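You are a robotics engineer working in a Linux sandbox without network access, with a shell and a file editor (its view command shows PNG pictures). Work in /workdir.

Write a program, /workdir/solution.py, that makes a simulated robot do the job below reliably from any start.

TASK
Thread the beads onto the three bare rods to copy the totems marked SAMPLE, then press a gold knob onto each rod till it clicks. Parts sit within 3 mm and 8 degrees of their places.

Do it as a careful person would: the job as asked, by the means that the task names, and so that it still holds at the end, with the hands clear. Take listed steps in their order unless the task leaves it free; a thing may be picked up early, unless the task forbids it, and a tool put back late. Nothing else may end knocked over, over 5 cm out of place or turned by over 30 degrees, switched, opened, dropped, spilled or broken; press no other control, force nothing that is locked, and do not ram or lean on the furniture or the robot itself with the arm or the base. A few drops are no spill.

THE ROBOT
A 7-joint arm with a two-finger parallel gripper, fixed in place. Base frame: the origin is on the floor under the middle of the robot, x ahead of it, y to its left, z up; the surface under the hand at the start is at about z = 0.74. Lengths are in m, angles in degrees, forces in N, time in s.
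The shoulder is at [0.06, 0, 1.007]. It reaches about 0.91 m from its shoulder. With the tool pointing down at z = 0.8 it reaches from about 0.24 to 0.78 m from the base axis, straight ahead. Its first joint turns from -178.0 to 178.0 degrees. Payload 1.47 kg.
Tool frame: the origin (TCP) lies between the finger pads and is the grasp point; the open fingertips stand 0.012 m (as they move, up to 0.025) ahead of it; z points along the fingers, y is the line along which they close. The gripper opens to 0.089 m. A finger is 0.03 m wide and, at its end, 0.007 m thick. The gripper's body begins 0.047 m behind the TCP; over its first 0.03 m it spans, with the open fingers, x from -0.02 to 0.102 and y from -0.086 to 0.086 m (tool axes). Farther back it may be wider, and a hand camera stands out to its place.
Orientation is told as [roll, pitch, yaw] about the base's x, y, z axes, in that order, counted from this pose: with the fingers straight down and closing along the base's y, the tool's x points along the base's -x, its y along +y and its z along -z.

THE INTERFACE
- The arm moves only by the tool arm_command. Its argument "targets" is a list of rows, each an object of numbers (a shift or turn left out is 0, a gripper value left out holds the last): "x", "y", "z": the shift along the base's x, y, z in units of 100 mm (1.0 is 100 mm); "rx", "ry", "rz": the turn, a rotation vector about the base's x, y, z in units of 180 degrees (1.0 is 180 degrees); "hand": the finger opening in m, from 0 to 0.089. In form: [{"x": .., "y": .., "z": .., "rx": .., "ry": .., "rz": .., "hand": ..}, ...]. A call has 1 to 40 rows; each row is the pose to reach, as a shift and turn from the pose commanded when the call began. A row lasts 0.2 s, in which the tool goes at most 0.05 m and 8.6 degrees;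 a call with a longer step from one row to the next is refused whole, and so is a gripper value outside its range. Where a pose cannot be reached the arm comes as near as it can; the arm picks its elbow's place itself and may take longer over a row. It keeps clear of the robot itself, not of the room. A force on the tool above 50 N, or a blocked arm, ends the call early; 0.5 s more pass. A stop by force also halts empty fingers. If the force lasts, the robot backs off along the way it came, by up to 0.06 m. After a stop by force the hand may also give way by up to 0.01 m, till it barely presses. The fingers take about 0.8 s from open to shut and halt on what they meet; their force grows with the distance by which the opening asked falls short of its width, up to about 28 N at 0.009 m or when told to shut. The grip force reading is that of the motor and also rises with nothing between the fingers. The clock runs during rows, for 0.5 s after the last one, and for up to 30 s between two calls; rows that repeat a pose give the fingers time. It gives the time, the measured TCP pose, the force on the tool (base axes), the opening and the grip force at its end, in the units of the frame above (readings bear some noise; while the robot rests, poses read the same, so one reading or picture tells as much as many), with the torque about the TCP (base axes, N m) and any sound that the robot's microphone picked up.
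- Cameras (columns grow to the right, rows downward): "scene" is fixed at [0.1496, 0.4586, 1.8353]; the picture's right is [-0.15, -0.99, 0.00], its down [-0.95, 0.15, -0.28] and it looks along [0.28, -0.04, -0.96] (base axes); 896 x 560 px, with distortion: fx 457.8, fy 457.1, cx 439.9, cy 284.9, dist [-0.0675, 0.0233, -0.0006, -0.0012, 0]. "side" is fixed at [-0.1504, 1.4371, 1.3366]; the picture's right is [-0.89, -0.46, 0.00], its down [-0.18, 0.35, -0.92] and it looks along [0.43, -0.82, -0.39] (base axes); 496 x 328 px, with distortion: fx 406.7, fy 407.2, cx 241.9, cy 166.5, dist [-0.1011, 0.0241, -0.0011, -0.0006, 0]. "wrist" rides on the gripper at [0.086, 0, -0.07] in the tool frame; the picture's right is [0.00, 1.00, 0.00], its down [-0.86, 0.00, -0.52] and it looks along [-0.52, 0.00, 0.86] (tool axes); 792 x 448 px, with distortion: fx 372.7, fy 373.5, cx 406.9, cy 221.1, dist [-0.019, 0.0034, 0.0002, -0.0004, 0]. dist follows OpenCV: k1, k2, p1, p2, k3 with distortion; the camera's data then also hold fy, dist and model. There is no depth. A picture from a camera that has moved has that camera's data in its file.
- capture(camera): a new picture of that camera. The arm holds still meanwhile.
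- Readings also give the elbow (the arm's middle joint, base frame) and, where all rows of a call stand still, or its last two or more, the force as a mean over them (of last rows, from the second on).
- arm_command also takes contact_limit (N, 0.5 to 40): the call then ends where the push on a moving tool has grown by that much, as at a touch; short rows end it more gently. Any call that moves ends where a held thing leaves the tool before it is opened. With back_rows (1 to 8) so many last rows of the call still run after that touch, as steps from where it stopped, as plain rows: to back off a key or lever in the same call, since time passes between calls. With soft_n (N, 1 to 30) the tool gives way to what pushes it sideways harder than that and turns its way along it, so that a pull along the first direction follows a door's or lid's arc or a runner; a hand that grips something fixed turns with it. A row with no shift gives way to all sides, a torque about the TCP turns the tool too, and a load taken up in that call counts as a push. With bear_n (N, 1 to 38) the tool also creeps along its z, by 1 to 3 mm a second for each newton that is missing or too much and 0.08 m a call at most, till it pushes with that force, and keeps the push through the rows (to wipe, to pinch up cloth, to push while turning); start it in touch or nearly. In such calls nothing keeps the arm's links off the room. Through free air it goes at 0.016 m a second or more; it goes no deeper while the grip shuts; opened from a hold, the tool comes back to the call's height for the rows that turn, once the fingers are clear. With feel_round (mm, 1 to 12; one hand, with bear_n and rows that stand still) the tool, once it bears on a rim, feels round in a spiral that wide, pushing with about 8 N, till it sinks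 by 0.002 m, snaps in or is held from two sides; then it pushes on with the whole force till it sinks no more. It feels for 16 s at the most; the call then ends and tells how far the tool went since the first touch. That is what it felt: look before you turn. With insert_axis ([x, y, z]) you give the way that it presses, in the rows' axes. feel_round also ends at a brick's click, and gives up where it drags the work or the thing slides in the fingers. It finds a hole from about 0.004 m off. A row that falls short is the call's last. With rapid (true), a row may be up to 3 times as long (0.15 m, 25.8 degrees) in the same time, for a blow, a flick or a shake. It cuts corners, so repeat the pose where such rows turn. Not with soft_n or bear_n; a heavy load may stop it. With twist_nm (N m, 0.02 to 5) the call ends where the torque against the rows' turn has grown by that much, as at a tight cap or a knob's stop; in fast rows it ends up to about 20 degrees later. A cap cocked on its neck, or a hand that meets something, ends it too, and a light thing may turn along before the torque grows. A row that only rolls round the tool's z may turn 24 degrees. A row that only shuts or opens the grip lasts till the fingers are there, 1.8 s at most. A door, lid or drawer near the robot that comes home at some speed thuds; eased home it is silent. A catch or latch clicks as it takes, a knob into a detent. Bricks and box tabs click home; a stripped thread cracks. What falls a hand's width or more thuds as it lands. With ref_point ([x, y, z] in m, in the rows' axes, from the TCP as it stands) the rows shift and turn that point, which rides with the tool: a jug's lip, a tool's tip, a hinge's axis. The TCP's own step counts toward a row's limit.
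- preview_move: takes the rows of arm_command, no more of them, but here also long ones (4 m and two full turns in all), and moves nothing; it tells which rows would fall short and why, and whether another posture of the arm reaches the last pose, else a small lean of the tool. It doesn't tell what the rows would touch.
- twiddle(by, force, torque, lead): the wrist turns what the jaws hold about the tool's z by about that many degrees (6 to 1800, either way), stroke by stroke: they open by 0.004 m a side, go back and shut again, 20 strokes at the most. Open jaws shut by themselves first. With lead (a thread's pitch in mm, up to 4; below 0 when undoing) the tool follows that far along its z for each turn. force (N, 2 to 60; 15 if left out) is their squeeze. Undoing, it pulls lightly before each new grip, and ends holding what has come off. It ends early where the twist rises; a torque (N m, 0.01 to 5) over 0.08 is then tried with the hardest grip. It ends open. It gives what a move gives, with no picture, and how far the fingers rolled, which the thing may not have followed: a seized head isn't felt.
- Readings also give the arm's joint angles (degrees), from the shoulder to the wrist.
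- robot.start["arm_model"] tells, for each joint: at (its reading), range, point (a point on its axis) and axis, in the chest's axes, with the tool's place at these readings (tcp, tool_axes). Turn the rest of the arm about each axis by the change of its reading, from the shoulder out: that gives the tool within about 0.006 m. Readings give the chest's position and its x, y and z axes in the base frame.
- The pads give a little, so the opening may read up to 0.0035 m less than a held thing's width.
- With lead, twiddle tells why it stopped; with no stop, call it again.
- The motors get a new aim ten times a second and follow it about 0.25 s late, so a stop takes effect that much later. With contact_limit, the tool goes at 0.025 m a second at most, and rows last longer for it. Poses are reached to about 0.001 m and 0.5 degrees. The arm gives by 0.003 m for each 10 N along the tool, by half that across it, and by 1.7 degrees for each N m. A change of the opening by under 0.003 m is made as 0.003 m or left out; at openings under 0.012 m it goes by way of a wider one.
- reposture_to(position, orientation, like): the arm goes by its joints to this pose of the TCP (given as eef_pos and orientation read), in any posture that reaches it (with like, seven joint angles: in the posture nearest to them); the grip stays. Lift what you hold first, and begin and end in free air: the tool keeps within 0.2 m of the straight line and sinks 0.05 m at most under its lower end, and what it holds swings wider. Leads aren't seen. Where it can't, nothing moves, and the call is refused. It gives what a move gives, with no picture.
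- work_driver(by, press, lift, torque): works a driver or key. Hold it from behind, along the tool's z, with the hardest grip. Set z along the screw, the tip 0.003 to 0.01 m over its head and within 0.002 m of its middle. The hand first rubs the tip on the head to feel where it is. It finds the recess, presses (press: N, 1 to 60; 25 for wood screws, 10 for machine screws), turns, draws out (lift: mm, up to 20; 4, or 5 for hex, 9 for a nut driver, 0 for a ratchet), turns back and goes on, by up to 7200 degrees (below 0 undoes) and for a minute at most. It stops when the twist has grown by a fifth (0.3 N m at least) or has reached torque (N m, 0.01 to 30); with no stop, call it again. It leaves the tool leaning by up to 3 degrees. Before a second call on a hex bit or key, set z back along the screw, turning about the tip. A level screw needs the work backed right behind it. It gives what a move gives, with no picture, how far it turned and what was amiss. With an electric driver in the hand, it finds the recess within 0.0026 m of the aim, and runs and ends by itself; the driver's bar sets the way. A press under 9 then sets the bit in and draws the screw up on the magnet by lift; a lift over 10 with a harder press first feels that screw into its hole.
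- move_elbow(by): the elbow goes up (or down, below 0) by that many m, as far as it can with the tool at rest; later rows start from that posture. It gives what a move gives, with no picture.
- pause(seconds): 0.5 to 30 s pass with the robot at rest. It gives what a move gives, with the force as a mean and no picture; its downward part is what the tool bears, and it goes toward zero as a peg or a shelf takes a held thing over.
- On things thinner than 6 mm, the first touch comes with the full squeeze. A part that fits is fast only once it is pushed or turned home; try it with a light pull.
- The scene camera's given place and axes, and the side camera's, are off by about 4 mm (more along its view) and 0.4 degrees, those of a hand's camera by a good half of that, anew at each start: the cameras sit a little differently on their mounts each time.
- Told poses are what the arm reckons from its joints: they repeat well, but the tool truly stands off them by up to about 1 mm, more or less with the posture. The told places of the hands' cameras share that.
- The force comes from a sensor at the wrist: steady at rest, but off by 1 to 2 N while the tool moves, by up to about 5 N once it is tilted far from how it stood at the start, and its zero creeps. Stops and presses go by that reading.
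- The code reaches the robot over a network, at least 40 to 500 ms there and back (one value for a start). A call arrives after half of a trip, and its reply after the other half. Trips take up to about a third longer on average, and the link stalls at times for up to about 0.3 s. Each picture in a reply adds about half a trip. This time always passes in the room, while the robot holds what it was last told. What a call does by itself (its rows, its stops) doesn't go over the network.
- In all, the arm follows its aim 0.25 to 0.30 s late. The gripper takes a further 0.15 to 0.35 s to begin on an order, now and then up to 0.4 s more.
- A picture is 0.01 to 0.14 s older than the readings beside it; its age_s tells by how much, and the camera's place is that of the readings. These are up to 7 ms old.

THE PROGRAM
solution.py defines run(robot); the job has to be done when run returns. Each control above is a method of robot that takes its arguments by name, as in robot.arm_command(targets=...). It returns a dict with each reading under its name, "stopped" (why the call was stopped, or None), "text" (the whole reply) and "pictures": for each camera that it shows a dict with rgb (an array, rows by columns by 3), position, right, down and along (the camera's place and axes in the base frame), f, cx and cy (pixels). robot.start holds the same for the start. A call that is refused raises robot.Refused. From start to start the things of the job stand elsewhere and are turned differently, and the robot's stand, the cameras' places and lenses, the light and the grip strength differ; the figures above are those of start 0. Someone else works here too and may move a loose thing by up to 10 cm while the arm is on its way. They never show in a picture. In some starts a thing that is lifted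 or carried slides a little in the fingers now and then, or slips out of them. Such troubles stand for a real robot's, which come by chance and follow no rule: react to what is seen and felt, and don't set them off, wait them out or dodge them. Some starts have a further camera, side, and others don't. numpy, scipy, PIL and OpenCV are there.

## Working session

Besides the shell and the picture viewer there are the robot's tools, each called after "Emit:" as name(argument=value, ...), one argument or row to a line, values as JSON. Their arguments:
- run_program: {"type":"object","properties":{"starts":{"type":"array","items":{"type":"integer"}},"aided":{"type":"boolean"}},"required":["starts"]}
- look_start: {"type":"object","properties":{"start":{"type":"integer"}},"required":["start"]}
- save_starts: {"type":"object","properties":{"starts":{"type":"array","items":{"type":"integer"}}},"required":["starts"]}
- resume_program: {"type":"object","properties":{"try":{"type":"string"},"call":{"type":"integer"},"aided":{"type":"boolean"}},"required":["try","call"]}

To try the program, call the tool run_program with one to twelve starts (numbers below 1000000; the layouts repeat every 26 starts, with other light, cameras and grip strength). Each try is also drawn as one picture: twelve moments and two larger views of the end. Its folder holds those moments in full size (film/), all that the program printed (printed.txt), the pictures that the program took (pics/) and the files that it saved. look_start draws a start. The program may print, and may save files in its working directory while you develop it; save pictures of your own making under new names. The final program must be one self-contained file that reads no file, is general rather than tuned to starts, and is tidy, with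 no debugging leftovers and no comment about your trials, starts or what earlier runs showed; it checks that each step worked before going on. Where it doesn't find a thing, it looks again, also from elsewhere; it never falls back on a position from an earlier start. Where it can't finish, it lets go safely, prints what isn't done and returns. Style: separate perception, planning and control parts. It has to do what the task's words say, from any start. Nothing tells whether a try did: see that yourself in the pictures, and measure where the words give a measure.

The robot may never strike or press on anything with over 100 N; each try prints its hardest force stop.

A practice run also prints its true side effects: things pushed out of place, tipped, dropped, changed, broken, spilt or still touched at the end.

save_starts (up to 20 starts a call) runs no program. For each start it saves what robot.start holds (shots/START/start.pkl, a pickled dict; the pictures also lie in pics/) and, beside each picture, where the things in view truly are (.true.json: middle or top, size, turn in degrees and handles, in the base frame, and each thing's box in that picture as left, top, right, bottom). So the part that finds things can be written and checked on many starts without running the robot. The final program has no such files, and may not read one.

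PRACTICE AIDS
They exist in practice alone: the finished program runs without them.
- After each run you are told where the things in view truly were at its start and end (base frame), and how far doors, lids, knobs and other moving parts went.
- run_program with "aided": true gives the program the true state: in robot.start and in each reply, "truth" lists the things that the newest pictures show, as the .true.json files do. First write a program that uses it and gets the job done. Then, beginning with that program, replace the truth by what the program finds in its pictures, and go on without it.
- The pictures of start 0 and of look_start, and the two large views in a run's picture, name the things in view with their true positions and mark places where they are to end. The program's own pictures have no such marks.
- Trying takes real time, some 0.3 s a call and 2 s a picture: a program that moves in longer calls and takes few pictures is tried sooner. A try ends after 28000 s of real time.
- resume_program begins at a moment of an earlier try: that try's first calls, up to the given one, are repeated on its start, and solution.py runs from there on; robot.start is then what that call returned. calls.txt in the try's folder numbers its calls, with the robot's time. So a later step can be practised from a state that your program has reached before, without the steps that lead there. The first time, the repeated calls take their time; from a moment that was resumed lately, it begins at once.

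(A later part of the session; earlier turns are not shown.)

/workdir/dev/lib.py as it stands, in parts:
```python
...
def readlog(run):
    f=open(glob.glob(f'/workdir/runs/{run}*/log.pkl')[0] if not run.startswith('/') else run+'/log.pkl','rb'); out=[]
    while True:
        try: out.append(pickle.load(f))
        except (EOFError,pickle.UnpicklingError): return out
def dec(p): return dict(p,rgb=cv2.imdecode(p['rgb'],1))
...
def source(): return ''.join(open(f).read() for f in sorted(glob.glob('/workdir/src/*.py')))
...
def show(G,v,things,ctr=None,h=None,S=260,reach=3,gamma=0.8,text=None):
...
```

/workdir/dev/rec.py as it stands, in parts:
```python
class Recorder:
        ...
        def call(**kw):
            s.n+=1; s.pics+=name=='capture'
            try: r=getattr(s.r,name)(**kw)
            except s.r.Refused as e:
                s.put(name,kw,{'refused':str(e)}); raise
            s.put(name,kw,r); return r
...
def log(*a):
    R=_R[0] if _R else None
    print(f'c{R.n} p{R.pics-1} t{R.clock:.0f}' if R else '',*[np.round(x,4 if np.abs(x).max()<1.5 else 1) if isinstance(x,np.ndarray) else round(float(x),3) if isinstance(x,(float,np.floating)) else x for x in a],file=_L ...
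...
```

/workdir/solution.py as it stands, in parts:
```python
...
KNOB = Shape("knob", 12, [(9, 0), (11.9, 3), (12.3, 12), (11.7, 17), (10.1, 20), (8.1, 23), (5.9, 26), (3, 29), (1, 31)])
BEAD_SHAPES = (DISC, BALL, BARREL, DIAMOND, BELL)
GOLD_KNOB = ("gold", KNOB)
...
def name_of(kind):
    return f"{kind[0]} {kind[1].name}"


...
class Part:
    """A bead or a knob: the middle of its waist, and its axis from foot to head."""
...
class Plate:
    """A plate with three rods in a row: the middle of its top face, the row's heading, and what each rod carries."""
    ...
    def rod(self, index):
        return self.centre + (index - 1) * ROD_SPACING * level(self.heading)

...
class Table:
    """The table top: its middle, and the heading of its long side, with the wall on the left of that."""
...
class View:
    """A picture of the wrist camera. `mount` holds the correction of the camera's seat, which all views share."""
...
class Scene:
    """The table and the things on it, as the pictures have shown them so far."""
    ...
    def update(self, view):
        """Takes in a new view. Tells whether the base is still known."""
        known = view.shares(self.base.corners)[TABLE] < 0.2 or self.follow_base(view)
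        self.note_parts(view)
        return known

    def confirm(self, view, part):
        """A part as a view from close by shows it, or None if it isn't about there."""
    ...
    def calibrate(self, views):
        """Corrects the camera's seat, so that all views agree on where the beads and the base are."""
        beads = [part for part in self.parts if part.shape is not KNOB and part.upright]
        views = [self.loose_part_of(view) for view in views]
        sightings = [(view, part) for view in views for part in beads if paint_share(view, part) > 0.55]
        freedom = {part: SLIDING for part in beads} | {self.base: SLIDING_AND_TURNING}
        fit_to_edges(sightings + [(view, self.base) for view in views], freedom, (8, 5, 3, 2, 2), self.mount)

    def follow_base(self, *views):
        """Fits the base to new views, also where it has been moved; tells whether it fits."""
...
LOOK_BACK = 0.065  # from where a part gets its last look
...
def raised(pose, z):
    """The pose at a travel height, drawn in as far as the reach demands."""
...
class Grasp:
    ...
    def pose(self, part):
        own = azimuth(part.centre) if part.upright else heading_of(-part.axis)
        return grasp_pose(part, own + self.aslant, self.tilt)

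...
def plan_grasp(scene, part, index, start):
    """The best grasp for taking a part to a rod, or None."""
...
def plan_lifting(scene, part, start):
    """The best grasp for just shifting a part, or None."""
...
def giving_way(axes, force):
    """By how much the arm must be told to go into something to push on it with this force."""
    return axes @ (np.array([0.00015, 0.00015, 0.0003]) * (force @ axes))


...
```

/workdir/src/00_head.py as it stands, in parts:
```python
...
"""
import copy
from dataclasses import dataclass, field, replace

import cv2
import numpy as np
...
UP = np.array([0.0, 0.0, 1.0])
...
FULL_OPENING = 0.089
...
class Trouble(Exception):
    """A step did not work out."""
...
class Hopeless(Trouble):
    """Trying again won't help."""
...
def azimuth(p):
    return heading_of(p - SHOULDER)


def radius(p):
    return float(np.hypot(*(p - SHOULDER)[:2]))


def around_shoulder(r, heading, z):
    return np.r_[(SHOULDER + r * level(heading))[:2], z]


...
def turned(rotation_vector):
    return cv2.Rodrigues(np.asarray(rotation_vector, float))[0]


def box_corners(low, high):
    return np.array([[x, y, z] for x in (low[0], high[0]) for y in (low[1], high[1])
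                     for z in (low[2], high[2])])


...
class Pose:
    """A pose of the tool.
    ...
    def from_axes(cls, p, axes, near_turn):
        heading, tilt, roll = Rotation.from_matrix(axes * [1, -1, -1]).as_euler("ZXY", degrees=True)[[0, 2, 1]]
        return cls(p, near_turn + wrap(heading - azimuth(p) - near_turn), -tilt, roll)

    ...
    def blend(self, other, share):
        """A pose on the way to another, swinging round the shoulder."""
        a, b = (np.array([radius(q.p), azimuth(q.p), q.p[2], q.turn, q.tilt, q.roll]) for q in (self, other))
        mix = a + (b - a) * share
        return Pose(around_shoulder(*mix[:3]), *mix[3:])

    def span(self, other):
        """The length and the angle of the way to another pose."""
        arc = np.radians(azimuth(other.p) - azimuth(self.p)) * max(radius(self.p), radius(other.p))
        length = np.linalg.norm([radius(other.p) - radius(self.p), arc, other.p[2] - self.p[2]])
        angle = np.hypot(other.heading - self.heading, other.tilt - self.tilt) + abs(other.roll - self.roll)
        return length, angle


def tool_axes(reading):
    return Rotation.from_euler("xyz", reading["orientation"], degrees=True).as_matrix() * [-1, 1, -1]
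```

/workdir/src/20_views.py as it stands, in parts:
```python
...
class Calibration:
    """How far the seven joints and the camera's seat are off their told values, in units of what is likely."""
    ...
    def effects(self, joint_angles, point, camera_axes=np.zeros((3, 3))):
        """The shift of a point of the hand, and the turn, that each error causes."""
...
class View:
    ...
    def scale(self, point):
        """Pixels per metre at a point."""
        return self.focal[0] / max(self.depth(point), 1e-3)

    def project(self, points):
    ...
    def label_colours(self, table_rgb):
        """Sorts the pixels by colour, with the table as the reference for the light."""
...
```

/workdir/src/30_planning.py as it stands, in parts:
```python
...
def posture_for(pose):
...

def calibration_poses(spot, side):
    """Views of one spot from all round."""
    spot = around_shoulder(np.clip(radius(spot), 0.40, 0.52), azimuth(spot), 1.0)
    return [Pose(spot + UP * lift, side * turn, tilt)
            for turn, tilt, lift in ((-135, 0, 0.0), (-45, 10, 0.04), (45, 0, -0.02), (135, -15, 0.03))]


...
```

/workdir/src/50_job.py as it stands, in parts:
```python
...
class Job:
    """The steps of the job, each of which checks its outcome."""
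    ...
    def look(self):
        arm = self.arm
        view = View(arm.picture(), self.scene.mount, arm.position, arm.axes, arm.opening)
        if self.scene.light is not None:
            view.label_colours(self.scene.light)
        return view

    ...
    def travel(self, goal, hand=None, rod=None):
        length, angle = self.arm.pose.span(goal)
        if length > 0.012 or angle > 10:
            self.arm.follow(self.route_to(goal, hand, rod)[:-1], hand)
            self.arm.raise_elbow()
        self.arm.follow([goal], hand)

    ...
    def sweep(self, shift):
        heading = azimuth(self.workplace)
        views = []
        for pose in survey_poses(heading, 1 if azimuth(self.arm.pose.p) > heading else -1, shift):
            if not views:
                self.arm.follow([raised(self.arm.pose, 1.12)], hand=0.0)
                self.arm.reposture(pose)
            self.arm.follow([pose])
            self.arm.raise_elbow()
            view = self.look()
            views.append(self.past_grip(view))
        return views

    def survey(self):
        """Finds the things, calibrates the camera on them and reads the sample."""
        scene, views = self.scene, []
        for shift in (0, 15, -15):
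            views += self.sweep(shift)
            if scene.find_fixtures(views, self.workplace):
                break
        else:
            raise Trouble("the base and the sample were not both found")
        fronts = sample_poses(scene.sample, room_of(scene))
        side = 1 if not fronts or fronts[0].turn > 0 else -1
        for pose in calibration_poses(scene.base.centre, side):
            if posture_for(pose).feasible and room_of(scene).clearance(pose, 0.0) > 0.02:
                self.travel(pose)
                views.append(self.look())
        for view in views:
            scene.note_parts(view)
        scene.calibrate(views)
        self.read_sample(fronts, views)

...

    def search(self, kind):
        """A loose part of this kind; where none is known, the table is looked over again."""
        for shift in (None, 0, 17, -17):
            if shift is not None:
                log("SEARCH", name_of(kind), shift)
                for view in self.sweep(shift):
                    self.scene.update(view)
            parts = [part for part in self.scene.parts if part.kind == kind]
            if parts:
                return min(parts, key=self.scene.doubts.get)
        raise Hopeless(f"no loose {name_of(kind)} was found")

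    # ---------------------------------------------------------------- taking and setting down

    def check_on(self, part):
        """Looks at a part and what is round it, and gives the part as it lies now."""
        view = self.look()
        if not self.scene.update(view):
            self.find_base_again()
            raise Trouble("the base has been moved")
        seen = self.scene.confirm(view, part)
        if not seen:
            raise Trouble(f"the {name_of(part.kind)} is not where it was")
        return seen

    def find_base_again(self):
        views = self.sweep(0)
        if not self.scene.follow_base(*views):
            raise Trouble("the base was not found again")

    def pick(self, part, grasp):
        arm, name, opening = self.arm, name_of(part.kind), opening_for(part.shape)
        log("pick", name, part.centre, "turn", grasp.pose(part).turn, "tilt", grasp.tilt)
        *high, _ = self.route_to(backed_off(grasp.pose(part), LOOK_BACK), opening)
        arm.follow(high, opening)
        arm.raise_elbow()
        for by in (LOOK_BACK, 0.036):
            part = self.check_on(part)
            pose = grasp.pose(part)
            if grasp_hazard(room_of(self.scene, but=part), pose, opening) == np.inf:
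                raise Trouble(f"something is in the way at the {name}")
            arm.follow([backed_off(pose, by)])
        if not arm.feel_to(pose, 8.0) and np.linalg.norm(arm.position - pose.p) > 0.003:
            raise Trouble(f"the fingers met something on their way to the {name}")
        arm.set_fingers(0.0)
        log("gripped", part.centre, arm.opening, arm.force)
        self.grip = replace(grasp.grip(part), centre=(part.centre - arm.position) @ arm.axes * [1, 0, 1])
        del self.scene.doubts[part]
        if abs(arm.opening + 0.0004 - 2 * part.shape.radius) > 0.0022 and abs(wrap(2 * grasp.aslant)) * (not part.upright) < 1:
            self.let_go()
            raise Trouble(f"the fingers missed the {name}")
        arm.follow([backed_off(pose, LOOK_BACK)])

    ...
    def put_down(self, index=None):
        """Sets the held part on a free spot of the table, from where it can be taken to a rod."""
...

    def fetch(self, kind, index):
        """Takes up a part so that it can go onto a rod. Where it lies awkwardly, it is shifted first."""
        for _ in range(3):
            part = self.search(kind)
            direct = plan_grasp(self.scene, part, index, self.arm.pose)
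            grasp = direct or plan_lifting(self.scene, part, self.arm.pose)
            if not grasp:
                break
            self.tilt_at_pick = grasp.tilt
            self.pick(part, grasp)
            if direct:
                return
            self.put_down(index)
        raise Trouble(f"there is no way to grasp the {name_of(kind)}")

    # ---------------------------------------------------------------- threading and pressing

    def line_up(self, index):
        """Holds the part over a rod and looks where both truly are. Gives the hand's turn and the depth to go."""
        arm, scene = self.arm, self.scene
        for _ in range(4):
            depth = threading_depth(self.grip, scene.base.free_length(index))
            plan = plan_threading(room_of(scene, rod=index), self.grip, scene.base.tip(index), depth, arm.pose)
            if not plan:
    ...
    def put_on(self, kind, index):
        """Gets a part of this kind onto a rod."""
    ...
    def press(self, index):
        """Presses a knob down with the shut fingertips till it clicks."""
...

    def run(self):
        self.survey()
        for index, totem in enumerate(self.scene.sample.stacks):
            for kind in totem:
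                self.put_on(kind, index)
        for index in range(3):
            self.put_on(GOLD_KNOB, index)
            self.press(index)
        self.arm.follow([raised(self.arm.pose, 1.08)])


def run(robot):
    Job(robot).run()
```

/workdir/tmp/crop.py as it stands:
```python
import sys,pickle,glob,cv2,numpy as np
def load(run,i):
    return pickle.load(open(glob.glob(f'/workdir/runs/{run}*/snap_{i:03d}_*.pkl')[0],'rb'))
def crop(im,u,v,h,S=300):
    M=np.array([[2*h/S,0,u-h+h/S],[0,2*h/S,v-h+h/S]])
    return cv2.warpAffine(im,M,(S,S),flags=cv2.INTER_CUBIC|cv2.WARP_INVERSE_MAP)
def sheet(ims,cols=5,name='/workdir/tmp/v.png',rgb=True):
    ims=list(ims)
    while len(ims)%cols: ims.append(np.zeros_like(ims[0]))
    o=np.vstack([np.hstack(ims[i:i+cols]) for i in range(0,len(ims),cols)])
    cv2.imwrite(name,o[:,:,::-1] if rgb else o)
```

```bash
cd /workdir && cat > src/40_control.py <<'E'


# ======================================================================================
# Control
# ======================================================================================

ROW_LENGTH, ROW_ANGLE, MOST_ROWS = 0.045, 8.0, 40


def steps_along(route, step=ROW_LENGTH):
    """The poses, one for each row, that lead along a route with a soft start and stop."""
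    poses = []
    for a, b in zip(route, route[1:]):
        length, angle = a.span(b)
        count = int(np.ceil(max(length / step, angle / ROW_ANGLE, 1e-6)))
        shares = (np.arange(count) + 0.5) / count if count > 1 else []
        poses += [a.blend(b, share) for share in shares] + [b]
    return poses


class Arm:
    """Moves the arm. Rows count from the pose that it was last told, so that is kept track of."""

    def __init__(self, robot):
        self.robot, self.calibration = robot, Calibration(robot.start["arm_model"])
        self.reading, self.sounds = robot.start, ""
        self.pose = Pose(np.array(robot.start["eef_pos"]), -robot.start["joint angles"][6])
        self._adopt_measured_pose()

    @property
    def error(self):
        """The shift and the turn from the tool's pose as read to its true pose."""
        shift, turn = np.split(self.calibration.effects(self.reading["joint angles"], self.reading["eef_pos"])
                               @ self.calibration.errors, 2)
        return shift, turned(turn)

    @property
    def position(self):
        return self.reading["eef_pos"] + self.error[0]

    @property
    def axes(self):
        return self.error[1] @ tool_axes(self.reading)

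    @property
    def opening(self):
        return self.reading["gripper_width"]

    @property
    def force(self):
        return np.array(self.reading["ft_force"])

    def _call(self, control, **arguments):
        try:
            self.reading = control(**arguments)
        except self.robot.Refused as refusal:
            raise Trouble(str(refusal)) from refusal
        self.sounds += str(self.reading.get("heard", ""))

    def _measured_aim(self):
        """The pose that the arm must have been told, to stand where it does under its load."""
        axes, load = tool_axes(self.reading), self.force * (np.linalg.norm(self.force) > 8)
        return self.reading["eef_pos"] - giving_way(axes, load), axes

    def _adopt_measured_pose(self):
        self.told_p, self.told_axes = self._measured_aim()
        self.pose = Pose.from_axes(self.told_p + self.error[0], self.axes, self.pose.turn)

    def _send(self, poses, hand=None, **options):
        """One call. Tells whether the tool came to its last pose."""
        shift, turn = self.error
        aims = [(pose.p - shift, turn.T @ pose.axes) for pose in poses]
        grip = {} if hand is None else {"hand": float(np.clip(hand, 0.0, FULL_OPENING))}
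        rows = [np.r_[(p - self.told_p) * 10, rotation_between(self.told_axes, axes) / np.pi] for p, axes in aims]
        self._call(self.robot.arm_command, **options,
                   targets=[dict(zip(("x", "y", "z", "rx", "ry", "rz"), row.tolist())) | grip for row in rows])
        (goal_p, goal_axes), (p, axes) = aims[-1], self._measured_aim()
        miss, twist = p - goal_p, rotation_between(goal_axes, axes)
        self.pose = poses[-1]
        if self.reading["stopped"] or np.linalg.norm(miss) > 0.003 or np.linalg.norm(twist) > np.radians(1.5):
            self._adopt_measured_pose()
            return False
        self.told_p, self.told_axes = goal_p + 0.2 * miss, turned(0.2 * twist) @ goal_axes
        return True

    def follow(self, route, hand=None, step=ROW_LENGTH):
        """Goes through free air by these poses."""
        poses = steps_along([self.pose] + route, step) + route[-1:]
        for i in range(0, len(poses), MOST_ROWS):
            part = poses[i:i + MOST_ROWS]
            if self._send(part, hand):
                continue
            nearly = not self.reading["stopped"] and np.linalg.norm(self.pose.p - part[-1].p) < 0.015
            if not (nearly and self._send(steps_along([self.pose, part[-1]]), hand)):
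                raise Trouble(self.reading["stopped"] or "the arm fell short of its goal")

    def feel_to(self, goal, limit, step=0.005):
        """Goes slowly to a pose, and tells whether it came there without a touch."""
        return self._send(steps_along([self.pose, goal], step), contact_limit=limit)

    def set_fingers(self, opening):
        self._call(self.robot.arm_command, targets=[{"hand": float(min(opening, FULL_OPENING))}])

    def reposture(self, pose):
        """Goes to a pose in the plain posture, with the elbow up and the wrist unwound."""
        orientation = Rotation.from_matrix(pose.axes * [-1, 1, -1]).as_euler("xyz", degrees=True)
        self._call(self.robot.reposture_to, position=pose.p.tolist(), orientation=orientation.tolist(),
                   like=posture_for(pose).joint_angles)
        self.pose = pose
        self._adopt_measured_pose()

    def raise_elbow(self):
        """The elbow drifts sideways as the arm swings; this brings it back up."""
        if np.linalg.norm(posture_for(self.pose).elbow - self.reading["elbow"]) > 0.09:
            log('ELBOW', np.linalg.norm(posture_for(self.pose).elbow - self.reading["elbow"]), self.reading['joint angles'][2])
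            with suppress(Trouble):
                self.reposture(self.pose)
            log('->', np.linalg.norm(posture_for(self.pose).elbow - self.reading["elbow"]), self.reading['joint angles'][2])

    def look(self):
        picture = self.robot.capture(camera="wrist")["pictures"]["wrist"]
        return View(picture, self.calibration, self.reading["joint angles"], self.position, self.axes, self.opening)
E
python3 - <<'E'
def sub(f,a,b,n=1):
    s=open(f).read(); assert s.count(a)>=1,(f,a); open(f,'w').write(s.replace(a,b) if n==0 else s.replace(a,b,n))
sub('src/00_head.py','import copy\n','import copy\nfrom contextlib import suppress\n')
sub('src/00_head.py','def box_corners','''def rotation_between(axes, other_axes):
    return Rotation.from_matrix(other_axes @ axes.T).as_rotvec()


def box_corners''')
sub('src/30_planning.py','''def calibration_poses(''','''def overview_pose(spot):
    """A view of the table round a spot."""
    r, z, tilt = (0.40, 1.10, 25) if radius(spot) < 0.5 else (0.54, 1.12, 35)
    return Pose(around_shoulder(r, np.clip(azimuth(spot), -112, 112), z), 0, tilt)


def calibration_poses(''')
f='src/50_job.py'
sub(f,'''        arm = self.arm
        view = View(arm.picture(), self.scene.mount, arm.position, arm.axes, arm.opening)
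''','''        view = self.arm.look()
''')
sub(f,'scene.calibrate(views)','scene.calibrate(views, (8, 5, 3, 2, 2))\n        scene.follow_base(*views)\n        log("calibration", self.arm.calibration.errors.round(1).tolist())')
s=open(f).read()
a=s.index('    def search('); b=s.index('    # ---------------------------------------------------------------- taking')
s=s[:a]+'''    def search(self, kind):
        """The loose parts of this kind. Where none is known, it looks round the hand, then all over the table."""
        def nearby():
            self.travel(overview_pose(self.arm.position), hand=0.0)
            return [self.look()]

        for find_views in (list, nearby, *(partial(self.sweep, shift) for shift in (0, 17, -17))):
            for view in find_views():
                self.scene.update(view)
            parts = [part for part in self.scene.parts if part.kind == kind]
            if parts:
                return sorted(parts, key=self.scene.doubts.get)
            log("SEARCH", name_of(kind))
        raise Hopeless(f"no loose {name_of(kind)} was found")

'''+s[b:]
a=s.index('    def check_on('); b=s.index('    def find_base_again')
s=s[:a]+'''    def check_on(self, part, view):
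        """Takes in a view of a part and what is round it, and gives the part as it lies now."""
        if not self.scene.update(view):
            self.find_base_again()
            raise Trouble("the base has been moved")
        seen = self.scene.confirm(view, part)
        if not seen:
            raise Trouble(f"the {name_of(part.kind)} is not where it was")
        return seen

'''+s[b:]
s=s.replace('''        for by in (LOOK_BACK, 0.036):
            part = self.check_on(part)
''','''        views = []
        for by in (LOOK_BACK, 0.036):
            views.append(self.look())
            part = self.check_on(part, views[-1])
            self.scene.calibrate(views, (3, 2))
''')
a=s.index('    def fetch('); b=s.index('    # ---------------------------------------------------------------- threading')
s=s[:a]+'''    def fetch(self, kind, index):
        """Takes up a part so that it can go onto a rod. Where all lie awkwardly, one is shifted first."""
        for _ in range(3):
            parts = self.search(kind)
            for part in parts:
                grasp = plan_grasp(self.scene, part, index, self.arm.pose)
                if grasp:
                    return self.pick(part, grasp)
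            for part in parts:
                grasp = plan_lifting(self.scene, part, self.arm.pose)
                if grasp:
                    self.pick(part, grasp)
                    self.put_down(index)
                    break
        raise Trouble(f"there is no way to grasp the {name_of(kind)}")

'''+s[b:]
s=s.replace('''        arm.set_fingers(0.0)
        log("gripped"''','''        arm.set_fingers(0.0)
        self.tilt_at_pick = grasp.tilt
        log("gripped"''')
a=s.index('    def run(self):'); 
s=s[:a]+'''    def cap(self, index):
        self.put_on(GOLD_KNOB, index)
        self.press(index)

    def run(self):
        """Does the job as far as it can be done, and tells what is left undone."""
        undone = {}

        def attempt(index, step, *arguments):
            try:
                if index not in undone:
                    step(*arguments)
            except Trouble as trouble:
                undone[index] = str(trouble)
                log("GIVEN UP", index, trouble)
                self.come_clear()

        attempt("all", self.survey)
        if not undone:
            for index, totem in enumerate(self.scene.sample.stacks):
                for kind in totem:
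                    attempt(index, self.put_on, kind, index)
            for index in range(3):
                attempt(index, self.cap, index)
        self.come_clear()
        return undone

    def come_clear(self):
        """Sets down whatever is held, and takes the hand up and away from everything."""
        with suppress(Trouble):
            if self.grip:
                self.put_down()
        with suppress(Trouble):
            self.arm.follow([raised(self.arm.pose, 1.08)])


def run(robot):
    undone = Job(robot).run()
    for index, reason in undone.items():
        print(f"Not done: {dict(enumerate(('left', 'middle', 'right'))).get(index, 'any')} totem: {reason}")
    if not undone:
        print("All three totems are built and their knobs have clicked.")
'''
open(f,'w').write(s)
sub('src/00_head.py','from dataclasses import dataclass, field, replace\n','from dataclasses import dataclass, field, replace\nfrom functools import partial\n')
E
cat > dev/state.py <<'E'

def dump_state(j):
    P=lambda p:(p.colour,p.shape.name,p.centre,p.axis); L=lambda b:(b.centre,b.heading,[[(c,s.name) for c,s in st] for st in b.stacks],b.rod_lengths); s=j.scene; a=j.arm; c=a.calibration
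    return dict(model=c.model,errors=c.errors.copy(),certainty=c.certainty,light=s.light,table=(s.table.centre,s.table.heading),base=L(s.base),sample=L(s.sample),parts=[(P(p),d) for p,d in s.doubts.items()],
                grip=P(j.grip) if j.grip else None,tilt=j.tilt_at_pick,workplace=j.workplace,turn=a.pose.turn)
def load_scene(d):
    SH={s.name:s for s in (*BEAD_SHAPES,KNOB)}; P=lambda t:Part(t[0],SH[t[1]],t[2],t[3]); L=lambda t:Plate(t[0],t[1],[[(c,SH[s]) for c,s in st] for st in t[2]],t[3])
    s=Scene(); s.light=d['light']; s.table=Table(*d['table']); s.base=L(d['base']); s.sample=L(d['sample']); s.doubts={P(p):x for p,x in d['parts']}
    c=Calibration(d['model']); c.errors=d['errors'].copy(); c.certainty=d['certainty']
    return s,c,P(d['grip']) if d['grip'] else None
def load_state(robot,d):
    robot.start['pictures']={'scene':dict(position=np.array(d['workplace'])+UP,along=-UP)}; robot.start['arm_model']=d['model']
    j=Job(robot); j.scene,j.arm.calibration,j.grip=load_scene(d); j.tilt_at_pick=d['tilt']
    j.arm.pose=Pose(j.arm.position,d['turn']); j.arm._adopt_measured_pose()
    return j
E
python3 - <<'E'
s=open('/workdir/dev/rec.py').read()
s=s.replace("def run(robot):\n    np.set","""    if _J and _J[0].scene.base and _J[0].scene.sample and _J[0].scene.table:
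        import pickle; pickle.dump((R.n,R.pics-1,a[0],dump_state(_J[0])),_ST); _ST.flush()
_J=[]; _ST=open('states.pkl','wb'); _init=Job.__init__
def _keep(j,robot): _init(j,robot); _J[:]=[j]
Job.__init__=_keep
def run(robot):
    np.set""")
open('/workdir/dev/rec.py','w').write(s)
E
cat build.sh; echo 'cat src/*.py dev/state.py dev/rec.py > solution.py; python3 -m pyflakes solution.py 2>/dev/null; python3 -c "import ast;ast.parse(open(\"solution.py\").read())"' > build.sh; bash build.sh; tail -22 solution.py; df -h /workdir | tail -1; du -sh runs/015*
```

```text
#!/bin/bash
cd /workdir; cat src/*.py dev/rec.py > solution.py; python3 -m py_compile solution.py && python3 -m pyflakes solution.py 2>/dev/null; wc -l solution.py
        if r.get('heard'): log('HEARD',r['heard'])
        if r.get('stopped') and not 'contact_limit' in kw: log('STOPPED',r['stopped'])
        if 'clock' in r: s.clock=r['clock']
    def __getattr__(s,name):
        def call(**kw):
            s.n+=1; s.pics+=name=='capture'
            try: r=getattr(s.r,name)(**kw)
            except s.r.Refused as e:
                s.put(name,kw,{'refused':str(e)}); raise
            s.put(name,kw,r); return r
        return call
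_run=run; _R=[]; _LOG=open('dev.txt','w')
def log(*a):
    R=_R[0] if _R else None
    print(f'c{R.n} p{R.pics-1} t{R.clock:.0f}' if R else '',*[np.round(x,4 if np.abs(x).max()<1.5 else 1) if isinstance(x,np.ndarray) else round(float(x),3) if isinstance(x,(float,np.floating)) else x for x in a],file=_LOG,flush=True)
    if _J and _J[0].scene.base and _J[0].scene.sample and _J[0].scene.table:
        import pickle; pickle.dump((R.n,R.pics-1,a[0],dump_state(_J[0])),_ST); _ST.flush()
_J=[]; _ST=open('states.pkl','wb'); _init=Job.__init__
def _keep(j,robot): _init(j,robot); _J[:]=[j]
Job.__init__=_keep
def run(robot):
    np.set_printoptions(suppress=True); _R.append(Recorder(robot)); _run(_R[0])
/dev/vda        252G  2.0G   80G   3% /
157M	runs/015_start47
```

```bash
cd /workdir && cat > build.sh <<'E'
#!/bin/bash
cd /workdir; cat src/*.py dev/state.py dev/rec.py > solution.py; python3 -m py_compile solution.py; wc -l solution.py
E
chmod +x build.sh; ./build.sh
```

```text
1833 solution.py
```

Emit:
run_program(
  starts=[52,60,74,55],
  aided=true,
)

```text
start 52: the program ran to its end; ended at 642 s after 338 calls; force stops 0; side effects: none; picture: runs/016_start52/film.png
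truly, at the start (base frame, m): totem base middle [0.259, 0.347, 0.829], turned 81.0 degrees; green bell bead middle [0.644, 0.306, 0.752], turned -106.0 degrees; white ball bead middle [0.432, 0.081, 0.756], turned -72.0 degrees; pink disc bead middle [0.447, -0.084, 0.746], turned -81.0 degrees; yellow barrel bead middle [0.484, 0.329, 0.754], turned -8.0 degrees; blue diamond bead middle [0.575, 0.196, 0.752], turned 24.0 degrees; blue bell bead middle [0.333, 0.736, 0.752], turned -78.0 degrees; yellow disc bead middle [0.565, -0.019, 0.746], turned -13.0 degrees; red ball bead middle [0.254, 0.547, 0.756], turned -101.0 degrees; white disc bead middle [0.486, 0.581, 0.746], turned 5.0 degrees; green barrel bead middle [0.393, 0.305, 0.754], turned -90.0 degrees; pink diamond bead middle [0.267, 0.04, 0.752], turned -62.0 degrees; blue disc bead middle [0.709, 0.171, 0.746], turned 121.0 degrees; orange bell bead middle [0.379, 0.379, 0.752], turned 54.0 degrees; blue barrel bead middle [0.627, 0.481, 0.754], turned 74.0 degrees; white diamond bead middle [0.487, 0.195, 0.752], turned -71.0 degrees
truly, at the end (base frame, m): totem base middle [0.259, 0.348, 0.829], turned 81.0 degrees; green bell bead middle [0.273, 0.431, 0.772], turned -64.0 degrees; white ball bead middle [0.273, 0.431, 0.8], turned -15.0 degrees; pink disc bead middle [0.273, 0.432, 0.822], turned -5.0 degrees; yellow barrel bead middle [0.273, 0.432, 0.842], turned 7.0 degrees; blue diamond bead middle [0.273, 0.431, 0.868], turned 67.0 degrees; blue bell bead middle [0.26, 0.347, 0.772], turned -89.0 degrees; yellow disc bead middle [0.259, 0.348, 0.79], turned 47.0 degrees; red ball bead middle [0.259, 0.348, 0.812], turned -110.0 degrees; white disc bead middle [0.259, 0.348, 0.834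], turned 10.0 degrees; green barrel bead middle [0.259, 0.347, 0.854], turned -70.0 degrees; pink diamond bead middle [0.259, 0.347, 0.88], turned -13.0 degrees; blue disc bead middle [0.259, 0.348, 0.898], turned 164.0 degrees; orange bell bead middle [0.245, 0.264, 0.772], turned 45.0 degrees; blue barrel bead middle [0.627, 0.481, 0.754], turned 74.0 degrees; white diamond bead middle [0.487, 0.195, 0.752], turned -71.0 degrees
Not done: right totem: the blue barrel could not be put on its rod

start 60: the program ran to its end; ended at 744 s after 366 calls; force stops 0; side effects: none; picture: runs/016_start60/film.png
truly, at the start (base frame, m): totem base middle [0.737, 0.215, 0.829], turned -136.0 degrees; green bell bead middle [0.318, 0.656, 0.752], turned -6.0 degrees; white ball bead middle [0.75, 0.059, 0.756], turned -64.0 degrees; pink disc bead middle [0.645, 0.055, 0.746], turned -40.0 degrees; yellow barrel bead middle [0.37, 0.096, 0.754], turned 112.0 degrees; blue diamond bead middle [0.519, 0.109, 0.752], turned 150.0 degrees; blue bell bead middle [0.422, 0.33, 0.752], turned 129.0 degrees; yellow disc bead middle [0.442, 0.054, 0.746], turned 21.0 degrees; red ball bead middle [0.173, 0.669, 0.756], turned -149.0 degrees; white disc bead middle [0.116, 0.472, 0.746], turned 118.0 degrees; green barrel bead middle [0.17, 0.308, 0.754], turned -126.0 degrees; pink diamond bead middle [0.569, 0.377, 0.752], turned -84.0 degrees; blue disc bead middle [0.431, 0.173, 0.746], turned -78.0 degrees; orange bell bead middle [0.337, 0.35, 0.752], turned -140.0 degrees; blue barrel bead middle [0.387, 0.575, 0.754], turned -176.0 degrees; white diamond bead middle [0.452, 0.478, 0.752], turned -47.0 degrees
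truly, at the end (base frame, m): totem base middle [0.737, 0.215, 0.829], turned -136.0 degrees; green bell bead middle [0.676, 0.156, 0.772], turned -82.0 degrees; white ball bead middle [0.675, 0.157, 0.8], turned -55.0 degrees; pink disc bead middle [0.675, 0.156, 0.822], turned -43.0 degrees; yellow barrel bead middle [0.675, 0.157, 0.842], turned 111.0 degrees; blue diamond bead middle [0.676, 0.156, 0.868], turned 151.0 degrees; blue bell bead middle [0.737, 0.215, 0.772], turned 139.0 degrees; yellow disc bead middle [0.736, 0.215, 0.79], turned 73.0 degrees; red ball bead middle [0.737, 0.214, 0.812], turned 147.0 degrees; white disc bead middle [0.737, 0.215, 0.834], turned 53.0 degrees; green barrel bead middle [0.737, 0.215, 0.854], turned -129.0 degrees; pink diamond bead middle [0.736, 0.215, 0.88], turned -179.0 degrees; blue disc bead middle [0.737, 0.215, 0.898], turned -56.0 degrees; orange bell bead middle [0.798, 0.273, 0.772], turned -126.0 degrees; blue barrel bead middle [0.139, 0.534, 0.754], turned 130.0 degrees; white diamond bead middle [0.452, 0.478, 0.752], turned -47.0 degrees
Not done: right totem: there is no free spot to set the part down
Not done: middle totem: the gold knob could not be put on its rod

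start 74: the program ran to its end; ended at 839 s after 453 calls; force stops 0; side effects: none; picture: runs/016_start74/film.png
truly, at the start (base frame, m): totem base middle [0.732, -0.118, 0.829], turned -3.0 degrees; green bell bead middle [0.496, -0.074, 0.752], turned 6.0 degrees; white ball bead middle [0.805, -0.285, 0.756], turned 20.0 degrees; pink disc bead middle [0.347, -0.337, 0.746], turned 91.0 degrees; yellow barrel bead middle [0.583, -0.032, 0.754], turned 116.0 degrees; blue diamond bead middle [0.373, -0.079, 0.752], turned 14.0 degrees; blue bell bead middle [0.596, 0.037, 0.752], turned 34.0 degrees; yellow disc bead middle [0.564, -0.469, 0.746], turned -56.0 degrees; red ball bead middle [0.65, 0.205, 0.756], turned -58.0 degrees; white disc bead middle [0.372, 0.122, 0.746], turned -22.0 degrees; green barrel bead middle [0.501, 0.378, 0.754], turned 24.0 degrees; pink diamond bead middle [0.688, -0.439, 0.752], turned 152.0 degrees; blue disc bead middle [0.603, -0.37, 0.746], turned -45.0 degrees; orange bell bead middle [0.485, -0.297, 0.752], turned 20.0 degrees; blue barrel bead middle [0.675, 0.113, 0.754], turned 51.0 degrees; white diamond bead middle [0.501, -0.14, 0.752], turned 3.0 degrees
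truly, at the end (base frame, m): totem base middle [0.733, -0.118, 0.829], turned -3.0 degrees; green bell bead middle [0.817, -0.122, 0.772], turned -68.0 degrees; white ball bead middle [0.817, -0.123, 0.8], turned 28.0 degrees; pink disc bead middle [0.818, -0.121, 0.822], turned 179.0 degrees; yellow barrel bead middle [0.817, -0.121, 0.842], turned 80.0 degrees; blue diamond bead middle [0.818, -0.121, 0.868], turned 66.0 degrees; blue bell bead middle [0.732, -0.117, 0.772], turned 28.0 degrees; yellow disc bead middle [0.733, -0.117, 0.79], turned -21.0 degrees; red ball bead middle [0.732, -0.118, 0.812], turned -92.0 degrees; white disc bead middle [0.733, -0.118, 0.834], turned -18.0 degrees; green barrel bead middle [0.733, -0.117, 0.854], turned -23.0 degrees; pink diamond bead middle [0.733, -0.117, 0.88], turned 177.0 degrees; blue disc bead middle [0.733, -0.117, 0.898], turned -21.0 degrees; orange bell bead middle [0.647, -0.113, 0.772], turned 16.0 degrees; blue barrel bead middle [0.648, -0.113, 0.798], turned 26.0 degrees; white diamond bead middle [0.647, -0.113, 0.824], turned -22.0 degrees
Not done: left totem: the knob did not click

start 55: the program ran to its end; ended at 875 s after 477 calls; force stops 0; side effects: none; picture: runs/016_start55/film.png
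truly, at the start (base frame, m): totem base middle [0.386, 0.49, 0.829], turned -137.0 degrees; green bell bead middle [0.091, 0.449, 0.752], turned -16.0 degrees; white ball bead middle [0.583, 0.492, 0.756], turned -46.0 degrees; pink disc bead middle [0.421, 0.387, 0.746], turned -165.0 degrees; yellow barrel bead middle [0.305, 0.571, 0.754], turned 19.0 degrees; blue diamond bead middle [0.348, 0.311, 0.752], turned -138.0 degrees; blue bell bead middle [0.194, 0.607, 0.752], turned 26.0 degrees; yellow disc bead middle [0.549, 0.33, 0.746], turned 180.0 degrees; red ball bead middle [0.014, 0.699, 0.756], turned -170.0 degrees; white disc bead middle [-0.047, 0.764, 0.746], turned -28.0 degrees; green barrel bead middle [-0.113, 0.593, 0.754], turned -4.0 degrees; pink diamond bead middle [0.4, 0.658, 0.752], turned -128.0 degrees; blue disc bead middle [0.276, 0.282, 0.746], turned -39.0 degrees; orange bell bead middle [0.21, 0.493, 0.752], turned -16.0 degrees; blue barrel bead middle [0.073, 0.624, 0.754], turned 61.0 degrees; white diamond bead middle [0.199, 0.377, 0.752], turned -160.0 degrees
truly, at the end (base frame, m): totem base middle [0.387, 0.49, 0.829], turned -137.0 degrees; green bell bead middle [0.449, 0.549, 0.772], turned -45.0 degrees; white ball bead middle [0.448, 0.548, 0.8], turned -30.0 degrees; pink disc bead middle [0.448, 0.549, 0.822], turned -174.0 degrees; yellow barrel bead middle [0.448, 0.549, 0.842], turned 6.0 degrees; blue diamond bead middle [0.449, 0.549, 0.868], turned -131.0 degrees; blue bell bead middle [0.387, 0.491, 0.772], turned 3.0 degrees; yellow disc bead middle [0.387, 0.49, 0.79], turned -157.0 degrees; red ball bead middle [0.387, 0.49, 0.812], turned 155.0 degrees; white disc bead middle [0.387, 0.49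, 0.834], turned -70.0 degrees; green barrel bead middle [0.386, 0.49, 0.854], turned -54.0 degrees; pink diamond bead middle [0.387, 0.49, 0.88], turned -135.0 degrees; blue disc bead middle [0.387, 0.491, 0.898], turned -35.0 degrees; orange bell bead middle [0.325, 0.432, 0.772], turned 0.0 degrees; blue barrel bead middle [0.325, 0.432, 0.798], turned 47.0 degrees; white diamond bead middle [0.325, 0.433, 0.824], turned -143.0 degrees
Not done: right totem: no loose yellow barrel was found
```

```bash
cd /workdir; cat > tmp/e.py <<'E'
"""Compact digest of dev logs: one token per part, details only around troubles."""
import sys,glob,re
for d in sorted(glob.glob(f'/workdir/runs/{sys.argv[1]}*')):
    print('==',d.split('/')[-1]); out=''
    for l in open(d+'/dev.txt'):
        l=re.sub(r' +',' ',l.strip()).replace('[ ','[').replace(' ]',']').replace('np.int64',''); h=l.split(' ',3); b=h[3]; w=b.split(); k=w[0]; at=h[0]+h[1]
        num=lambda s:[float(x) for x in re.findall(r'-?\d+\.?\d*(?:e-?\d+)?',s)]
        if k=='pick': out+=f' {w[1][:2]}{w[2][:3]}'+(f'(t{num(b)[-1]:.0f})' if num(b)[-1] else '')
        elif k=='sunk':
            n=num(b); F=n[1:3]
            out+=('.' if max(map(abs,F))<1.5 else f'[{F[0]:.0f},{F[1]:.0f}]') if w[1]=='True' else f'[{at} STOP {n[0]:.1f}]'
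        elif k=='base':
            n=num(b)
            if n[-1]>0.85 or max(map(abs,n[:2]))>1.5: out+=f'<{at} base {n[0]:.1f} {n[1]:.1f} m{n[2]:.2f}>'
        elif k=='line':
            n=num(b)
            if n[4]>0.65 or n[5]>3 or n[6]>4: out+=f'<{at} fit {n[4]:.2f} off {n[5]:.1f} {n[6]:.0f}>'
        elif k=='on':
            n=num(b)
            if n[0]<0.5: out+=f'<{at} on {n[0]:.2f} {n[1]:.2f}>'
        elif k=='sample':
            ok=b.count("['green bell', 'white ball', 'pink disc', 'yellow barrel', 'blue diamond'], ['blue bell', 'yellow disc', 'red ball', 'white disc', 'green barrel', 'pink diamond', 'blue disc'], ['orange bell', 'blue barrel', 'white diamond', 'green disc', 'yellow ball']")
            out+=f' sample {w[1]} ok' if ok else f'\n {at} {b}\n'
        elif k in('gripped','->','calibration'): pass
        elif k=='ELBOW': out+='^'
        elif k=='put': out+=' put'
        elif k=='HEARD': out+=' '+b[6:] if 'snap' in b else f'\n {at} {b}'
        elif k in('press','pressed'): out+=f' {k}'+' '.join(f'{x:.0f}' if abs(x)>9.5 else f'{x:.1f}' for x in num(b)[:(2 if k=='press' else 6)])+('' if k=='pressed' or 'True' in b else ' NOTOUCH')
        else: out+=f'\n {at} {b[:150]}'
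    print(out)
E
python3 tmp/e.py 016
```

```text
== 016_start52
^<c26p9 base -1.6 -0.3 m0.28> sample True ok grbel<c40p13 fit 0.28 off 3.1 1>. whbal.<c61p18 on 0.19 1.15> pidis. yebar. bldia. blbel(t20).
 c123p33 HEARD thud yedis. rebal[-3,-1] whdis(t10). grbar. pidia(t-10)^. bldis. orbel(t10). blbar(t42)
 c240p63 TROUBLE the blue barrel is not where it was blbar(t42)
 c243p64 TROUBLE the blue barrel is not where it was blbar(t42)
 c246p65 TROUBLE the blue barrel is not where it was blbar(t42)
 c249p66 TROUBLE the blue barrel is not where it was blbar(t42)
 c252p67 TROUBLE the blue barrel is not where it was blbar(t42)
 c255p68 TROUBLE the blue barrel is not where it was blbar(t42)
 c258p69 TROUBLE the blue barrel is not where it was
 c259p69 GIVEN UP 2 the blue barrel could not be put on its rod gokno(t48)<c271p72 fit 0.35 off 5.0 4>[c273p72 STOP 2.1]<c276p73 fit 0.23 off 4.3 6>[2,2] press0.0 0.0 snap pressed1.1 1.5 -1.6 -2.0 -4.5 17 gokno(t28) put gokno(t48)^[3,1] press0.0 0.0 pressed1.3 1.9 -0.4 -1.3 -4.5 17 press0.0 0.0 snap pressed1.6 2.3 -1.3 -2.4 -6.4 22
== 016_start55
<c25p9 base 2.5 2.5 m0.29>
 c28p10 sample True [['green bell', 'white ball', 'pink disc', 'yellow barrel', 'blue diamond'], ['blue bell', 'yellow disc', 'red ball', 'white disc', 'green barrel', 'pink diamond', 'blue disc'], ['orange bell', 'blue barrel', 'white diamond', 'green disc', 'yellow barrel']]

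 c31p11 sample True [['green bell', 'white ball', 'pink disc', 'yellow barrel', 'blue diamond'], ['blue bell', 'yellow disc', 'red ball', 'white disc', 'green barrel', 'pink diamond', 'blue disc'], ['orange bell', 'blue barrel', 'white diamond', 'green disc', 'yellow barrel']]
 grbel. whbal(t10)[-3,-1] pidis. yebar. bldia. blbel.
 c125p34 HEARD thud yedis[c140p38 STOP 3.7][c145p39 STOP 4.1][c150p40 STOP 3.8]. rebal[-3,1] whdis(t15). grbar[-5,-1] pidia(t15). bldis[-3,0] orbel[c251p65 STOP -0.4]<c254p66 fit 0.30 off 6.7 15>. blbar[-4,2] whdia. grdis[-4,1]
 c310p80 SEARCH yellow barrel
 c313p81 SEARCH yellow barrel
 c329p88 SEARCH yellow barrel
 c345p95 SEARCH yellow barrel^
 c362p102 SEARCH yellow barrel
 c362p102 GIVEN UP 2 no loose yellow barrel was found gokno(t20) put gokno(t30)
 c385p106 STOPPED stopped in row 4: the held thing left the tool; the commanded pose is now the measured one
 c385p106 TROUBLE stopped in row 4: the held thing left the tool; the commanded pose is now the measured one
 c385p106 LOST [0.2 0.4702 0.8343] gokno put gokno(t42)[c414p111 STOP 2.1][2,1] press0.0 0.0 pressed1.2 1.3 -0.8 -1.7 -1.9 14 press0.0 0.0 snap pressed1.2 1.3 -1.7 -1.9 -1.8 15 gokno put gokno(t30). press0.0 0.0 pressed1.4 1.5 -0.8 -1.8 -1.0 15 snap
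== 016_start60
^^<c30p10 base -5.2 -0.1 m0.35>
 c33p11 sample True [['green bell', 'white ball', 'pink disc', 'yellow barrel', 'blue diamond'], ['blue bell', 'yellow disc', 'red ball', 'white disc', 'green barrel', 'pink diamond', 'blue disc'], ['orange bell', 'blue barrel', 'white diamond', 'green disc', 'yellow barrel']]

 c37p12 sample True [['green bell', 'white ball', 'pink disc', 'yellow barrel', 'blue diamond'], ['blue bell', 'yellow disc', 'red ball', 'white disc', 'green barrel', 'pink diamond', 'blue disc'], ['orange bell', 'blue barrel', 'white diamond', 'green disc', 'yellow barrel']]

 c41p13 sample True [['green bell', 'white ball', 'pink disc', 'yellow barrel', 'blue diamond'], ['blue bell', 'yellow disc', 'red ball', 'white disc', 'green barrel', 'pink diamond', 'blue disc'], ['orange bell', 'blue barrel', 'white diamond', 'green disc', 'yellow barrel']]

 c45p14 sample True [['green bell', 'white ball', 'pink disc', 'yellow barrel', 'blue diamond'], ['blue bell', 'yellow disc', 'red ball', 'white disc', 'green barrel', 'pink diamond', 'blue disc'], ['orange bell', 'blue barrel', 'white diamond', 'green disc', 'yellow barrel']]

 c49p15 sample True [['green bell', 'white ball', 'pink disc', 'yellow barrel', 'blue diamond'], ['blue bell', 'yellow disc', 'red ball', 'white disc', 'green barrel', 'pink diamond', 'blue disc'], ['orange bell', 'blue barrel', 'white diamond', 'green disc', 'yellow barrel']]
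 grbel. whbal. pidis. yebar. bldia. blbel(t15). yedis(t10). rebal(t10). whdis(t10). grbar(t10). pidia(t10)
 c218p57 HEARD thud
 c218p57 STOPPED stopped in row 6: the held thing left the tool; the commanded pose is now the measured one
 c218p57 TROUBLE stopped in row 6: the held thing left the tool; the commanded pose is now the measured one
 c218p57 LOST [0.5683 0.3696 0.9899]<c223p58 on 0.00 1.40> pidia(t10). bldis(t10). orbel(t25). blbar
 c279p72 TROUBLE there is no free spot to set the part down
 c280p72 TROUBLE the part can't be brought onto the rod as it is held
 c281p72 GIVEN UP 2 there is no free spot to set the part down put gokno(t42)[c301p75 STOP 1.7]<c305p76 fit 0.19 off 3.6 9>[c309p77 STOP 1.3]<c313p78 fit 0.15 off 2.5 7>[c317p79 STOP 1.8]<c321p80 fit 0.21 off 3.4 8>[2,3] press0.0 0.0 pressed2.0 0.9 -0.5 -2.0 -0.6 14 press0.0 0.0 snap pressed1.8 -0.0 -1.3 -3.6 -1.3 16 gokno(t48)
 c345p85 TROUBLE the gold knob is not where it was gokno(t48)
 c348p86 TROUBLE the gold knob is not where it was gokno(t48)
 c351p87 TROUBLE the gold knob is not where it was gokno(t48)
 c354p88 TROUBLE the gold knob is not where it was gokno(t48)
 c357p89 TROUBLE the gold knob is not where it was gokno(t48)
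 c360p90 TROUBLE the gold knob is not where it was gokno(t48)
 c363p91 TROUBLE the gold knob is not where it was
 c364p91 GIVEN UP 1 the gold knob could not be put on its rod
== 016_start74
^<c29p10 base 1.1 -1.6 m0.36> sample True ok grbel(t25)[c45p14 STOP 53.5] whbal(t25).<c65p19 on 0.27 0.96> pidis(t20)<c76p22 fit 0.81 off 3.4 3>[c78p22 STOP 54.2] yebar(t20). bldia(t20). blbel(t10).
 c128p34 HEARD thud yedis(t10). rebal(t10). whdis(t10)
 c170p45 TROUBLE the fingers missed the white disc
 c171p45 SEARCH white disc whdis(t10). grbar(t10)
 c192p51 TROUBLE the green barrel is not where it was grbar(t10). pidia(t15)<c220p58 fit 0.79 off 3.1 9>. bldis(t10). orbel(t10). blbar(t15). whdia(t10). grdis(t10). yebal[c320p83 STOP 17.4] gokno(t54). press0.0 20 pressed1.8 -0.7 4.0 -4.6 0.1 10 press0.0 20 pressed2.3 -1.2 3.1 -6.6 0.4 13 press0.0 20 pressed2.1 -0.0 0.2 -10 1.9 15
 c361p91 GIVEN UP 0 the knob did not click gokno(t48)[c375p94 STOP 1.4][2,-1] press0.0 4.0 pressed2.0 -0.7 -0.2 -1.2 0.1 13 press0.0 4.0 pressed2.1 -0.4 -0.3 -2.2 0.3 14 press0.0 4.0 snap pressed2.4 -0.2 -0.7 -4.3 0.0 17 gokno(t10) put gokno(t48)^<c432p104 fit 0.25 off 3.2 1>. press0.0 0.0 pressed2.3 -0.1 -0.5 -2.2 0.8 13 press0.0 0.0 snap pressed2.2 -0.1 -0.9 -5.3 0.5 17
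```

```bash
cd /workdir && cat >> dev/lib.py <<'E'
def states(run):
    f=open(glob.glob(f'/workdir/runs/{run}*/states.pkl')[0],'rb'); out=[]
    while True:
        try: out.append(pickle.load(f))
        except EOFError: return out
def load(g):
    G={'log':lambda *a:None}; exec(source()+open('/workdir/dev/state.py').read(),G); g.update({k:v for k,v in G.items() if not k.startswith('__') and k not in('source',)}); return G
class Run:
    def __init__(s,G,run):
        s.G=G; s.L=readlog(run); s.st=states(run); s.name=run; s.pics=[]; last=None
        for i,(n,kw,r) in enumerate(s.L):
            if 'eef_pos' in r: last=r
            if n=='capture': s.pics.append((i,r,last))
    def state(s,call):
        """last state logged at or before a call"""
        c=[x for x in s.st if x[0]<=call] or s.st[:1]
        s.scene,s.cal,s.grip=s.G['load_scene'](c[-1][3]); return s.scene
    def view(s,i,label=True):
        G=s.G; _,c,r=s.pics[i]; tcp=np.array(r['eef_pos']); e=s.cal.effects(r['joint angles'],tcp)@s.cal.errors
        v=G['View'](dec(c['pictures']['wrist']),s.cal,r['joint angles'],tcp+e[:3],G['turned'](e[3:])@G['tool_axes'](r),r['gripper_width'])
        if label: v.label_colours(s.scene.light)
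        return v
    def rgb(s,i): return dec(s.pics[i][1]['pictures']['wrist'])['rgb']
    def truth(s,i): return {t['name'].replace(' bead',''):t for t in (s.pics[i][1].get('truth') or [])}
E
cat > tmp/a.py <<'E'
import sys; sys.path.insert(0,'dev')
from lib import *
G=load(globals()); ims=[]
for run,ps in (('016_start55',(10,11)),('016_start60',(11,12))):
    R=Run(G,run); sc=R.state(50 if '60' in run else 31)
    print(sorted(name_of(p.kind) for p in sc.parts))
    for i in ps:
        v=R.view(i); c=v.project(sc.sample.rod(2)+UP*0.09); ims.append(show(G,v,[sc.sample],c,v.scale(sc.sample.rod(2))*0.085,S=330))
sheet(ims,4)
L=Run(G,'016_start55').L
for i,(n,kw,r) in enumerate(L):
    if i>415 and kw.get('contact_limit',0)>20: print(i,len(kw['targets']),kw['targets'][-1]['z'],r['stopped'],r['ft_force'],[k for k in r if k not in L[i-1][2]])
E
python3 tmp/a.py
```

```text
['blue barrel', 'blue bell', 'blue diamond', 'blue disc', 'gold knob', 'gold knob', 'gold knob', 'green barrel', 'green bell', 'green disc', 'orange bell', 'pink ball', 'pink diamond', 'pink disc', 'red ball', 'red disc', 'white ball', 'white diamond', 'white disc', 'yellow ball', 'yellow barrel', 'yellow disc']
['blue barrel', 'blue bell', 'blue diamond', 'blue disc', 'gold knob', 'gold knob', 'gold knob', 'green barrel', 'green bell', 'green disc', 'orange bell', 'pink ball', 'pink diamond', 'pink disc', 'red ball', 'red disc', 'white ball', 'white diamond', 'white disc', 'yellow ball', 'yellow barrel', 'yellow disc']
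429 8 -0.12239956612754455 None [-1.7, -1.9, 13.8] []
436 9 -0.14759873296003923 None [-1.9, -1.8, 14.7] ['heard']
474 8 -0.12239996493672467 None [-1.8, -1.0, 14.7] []
```

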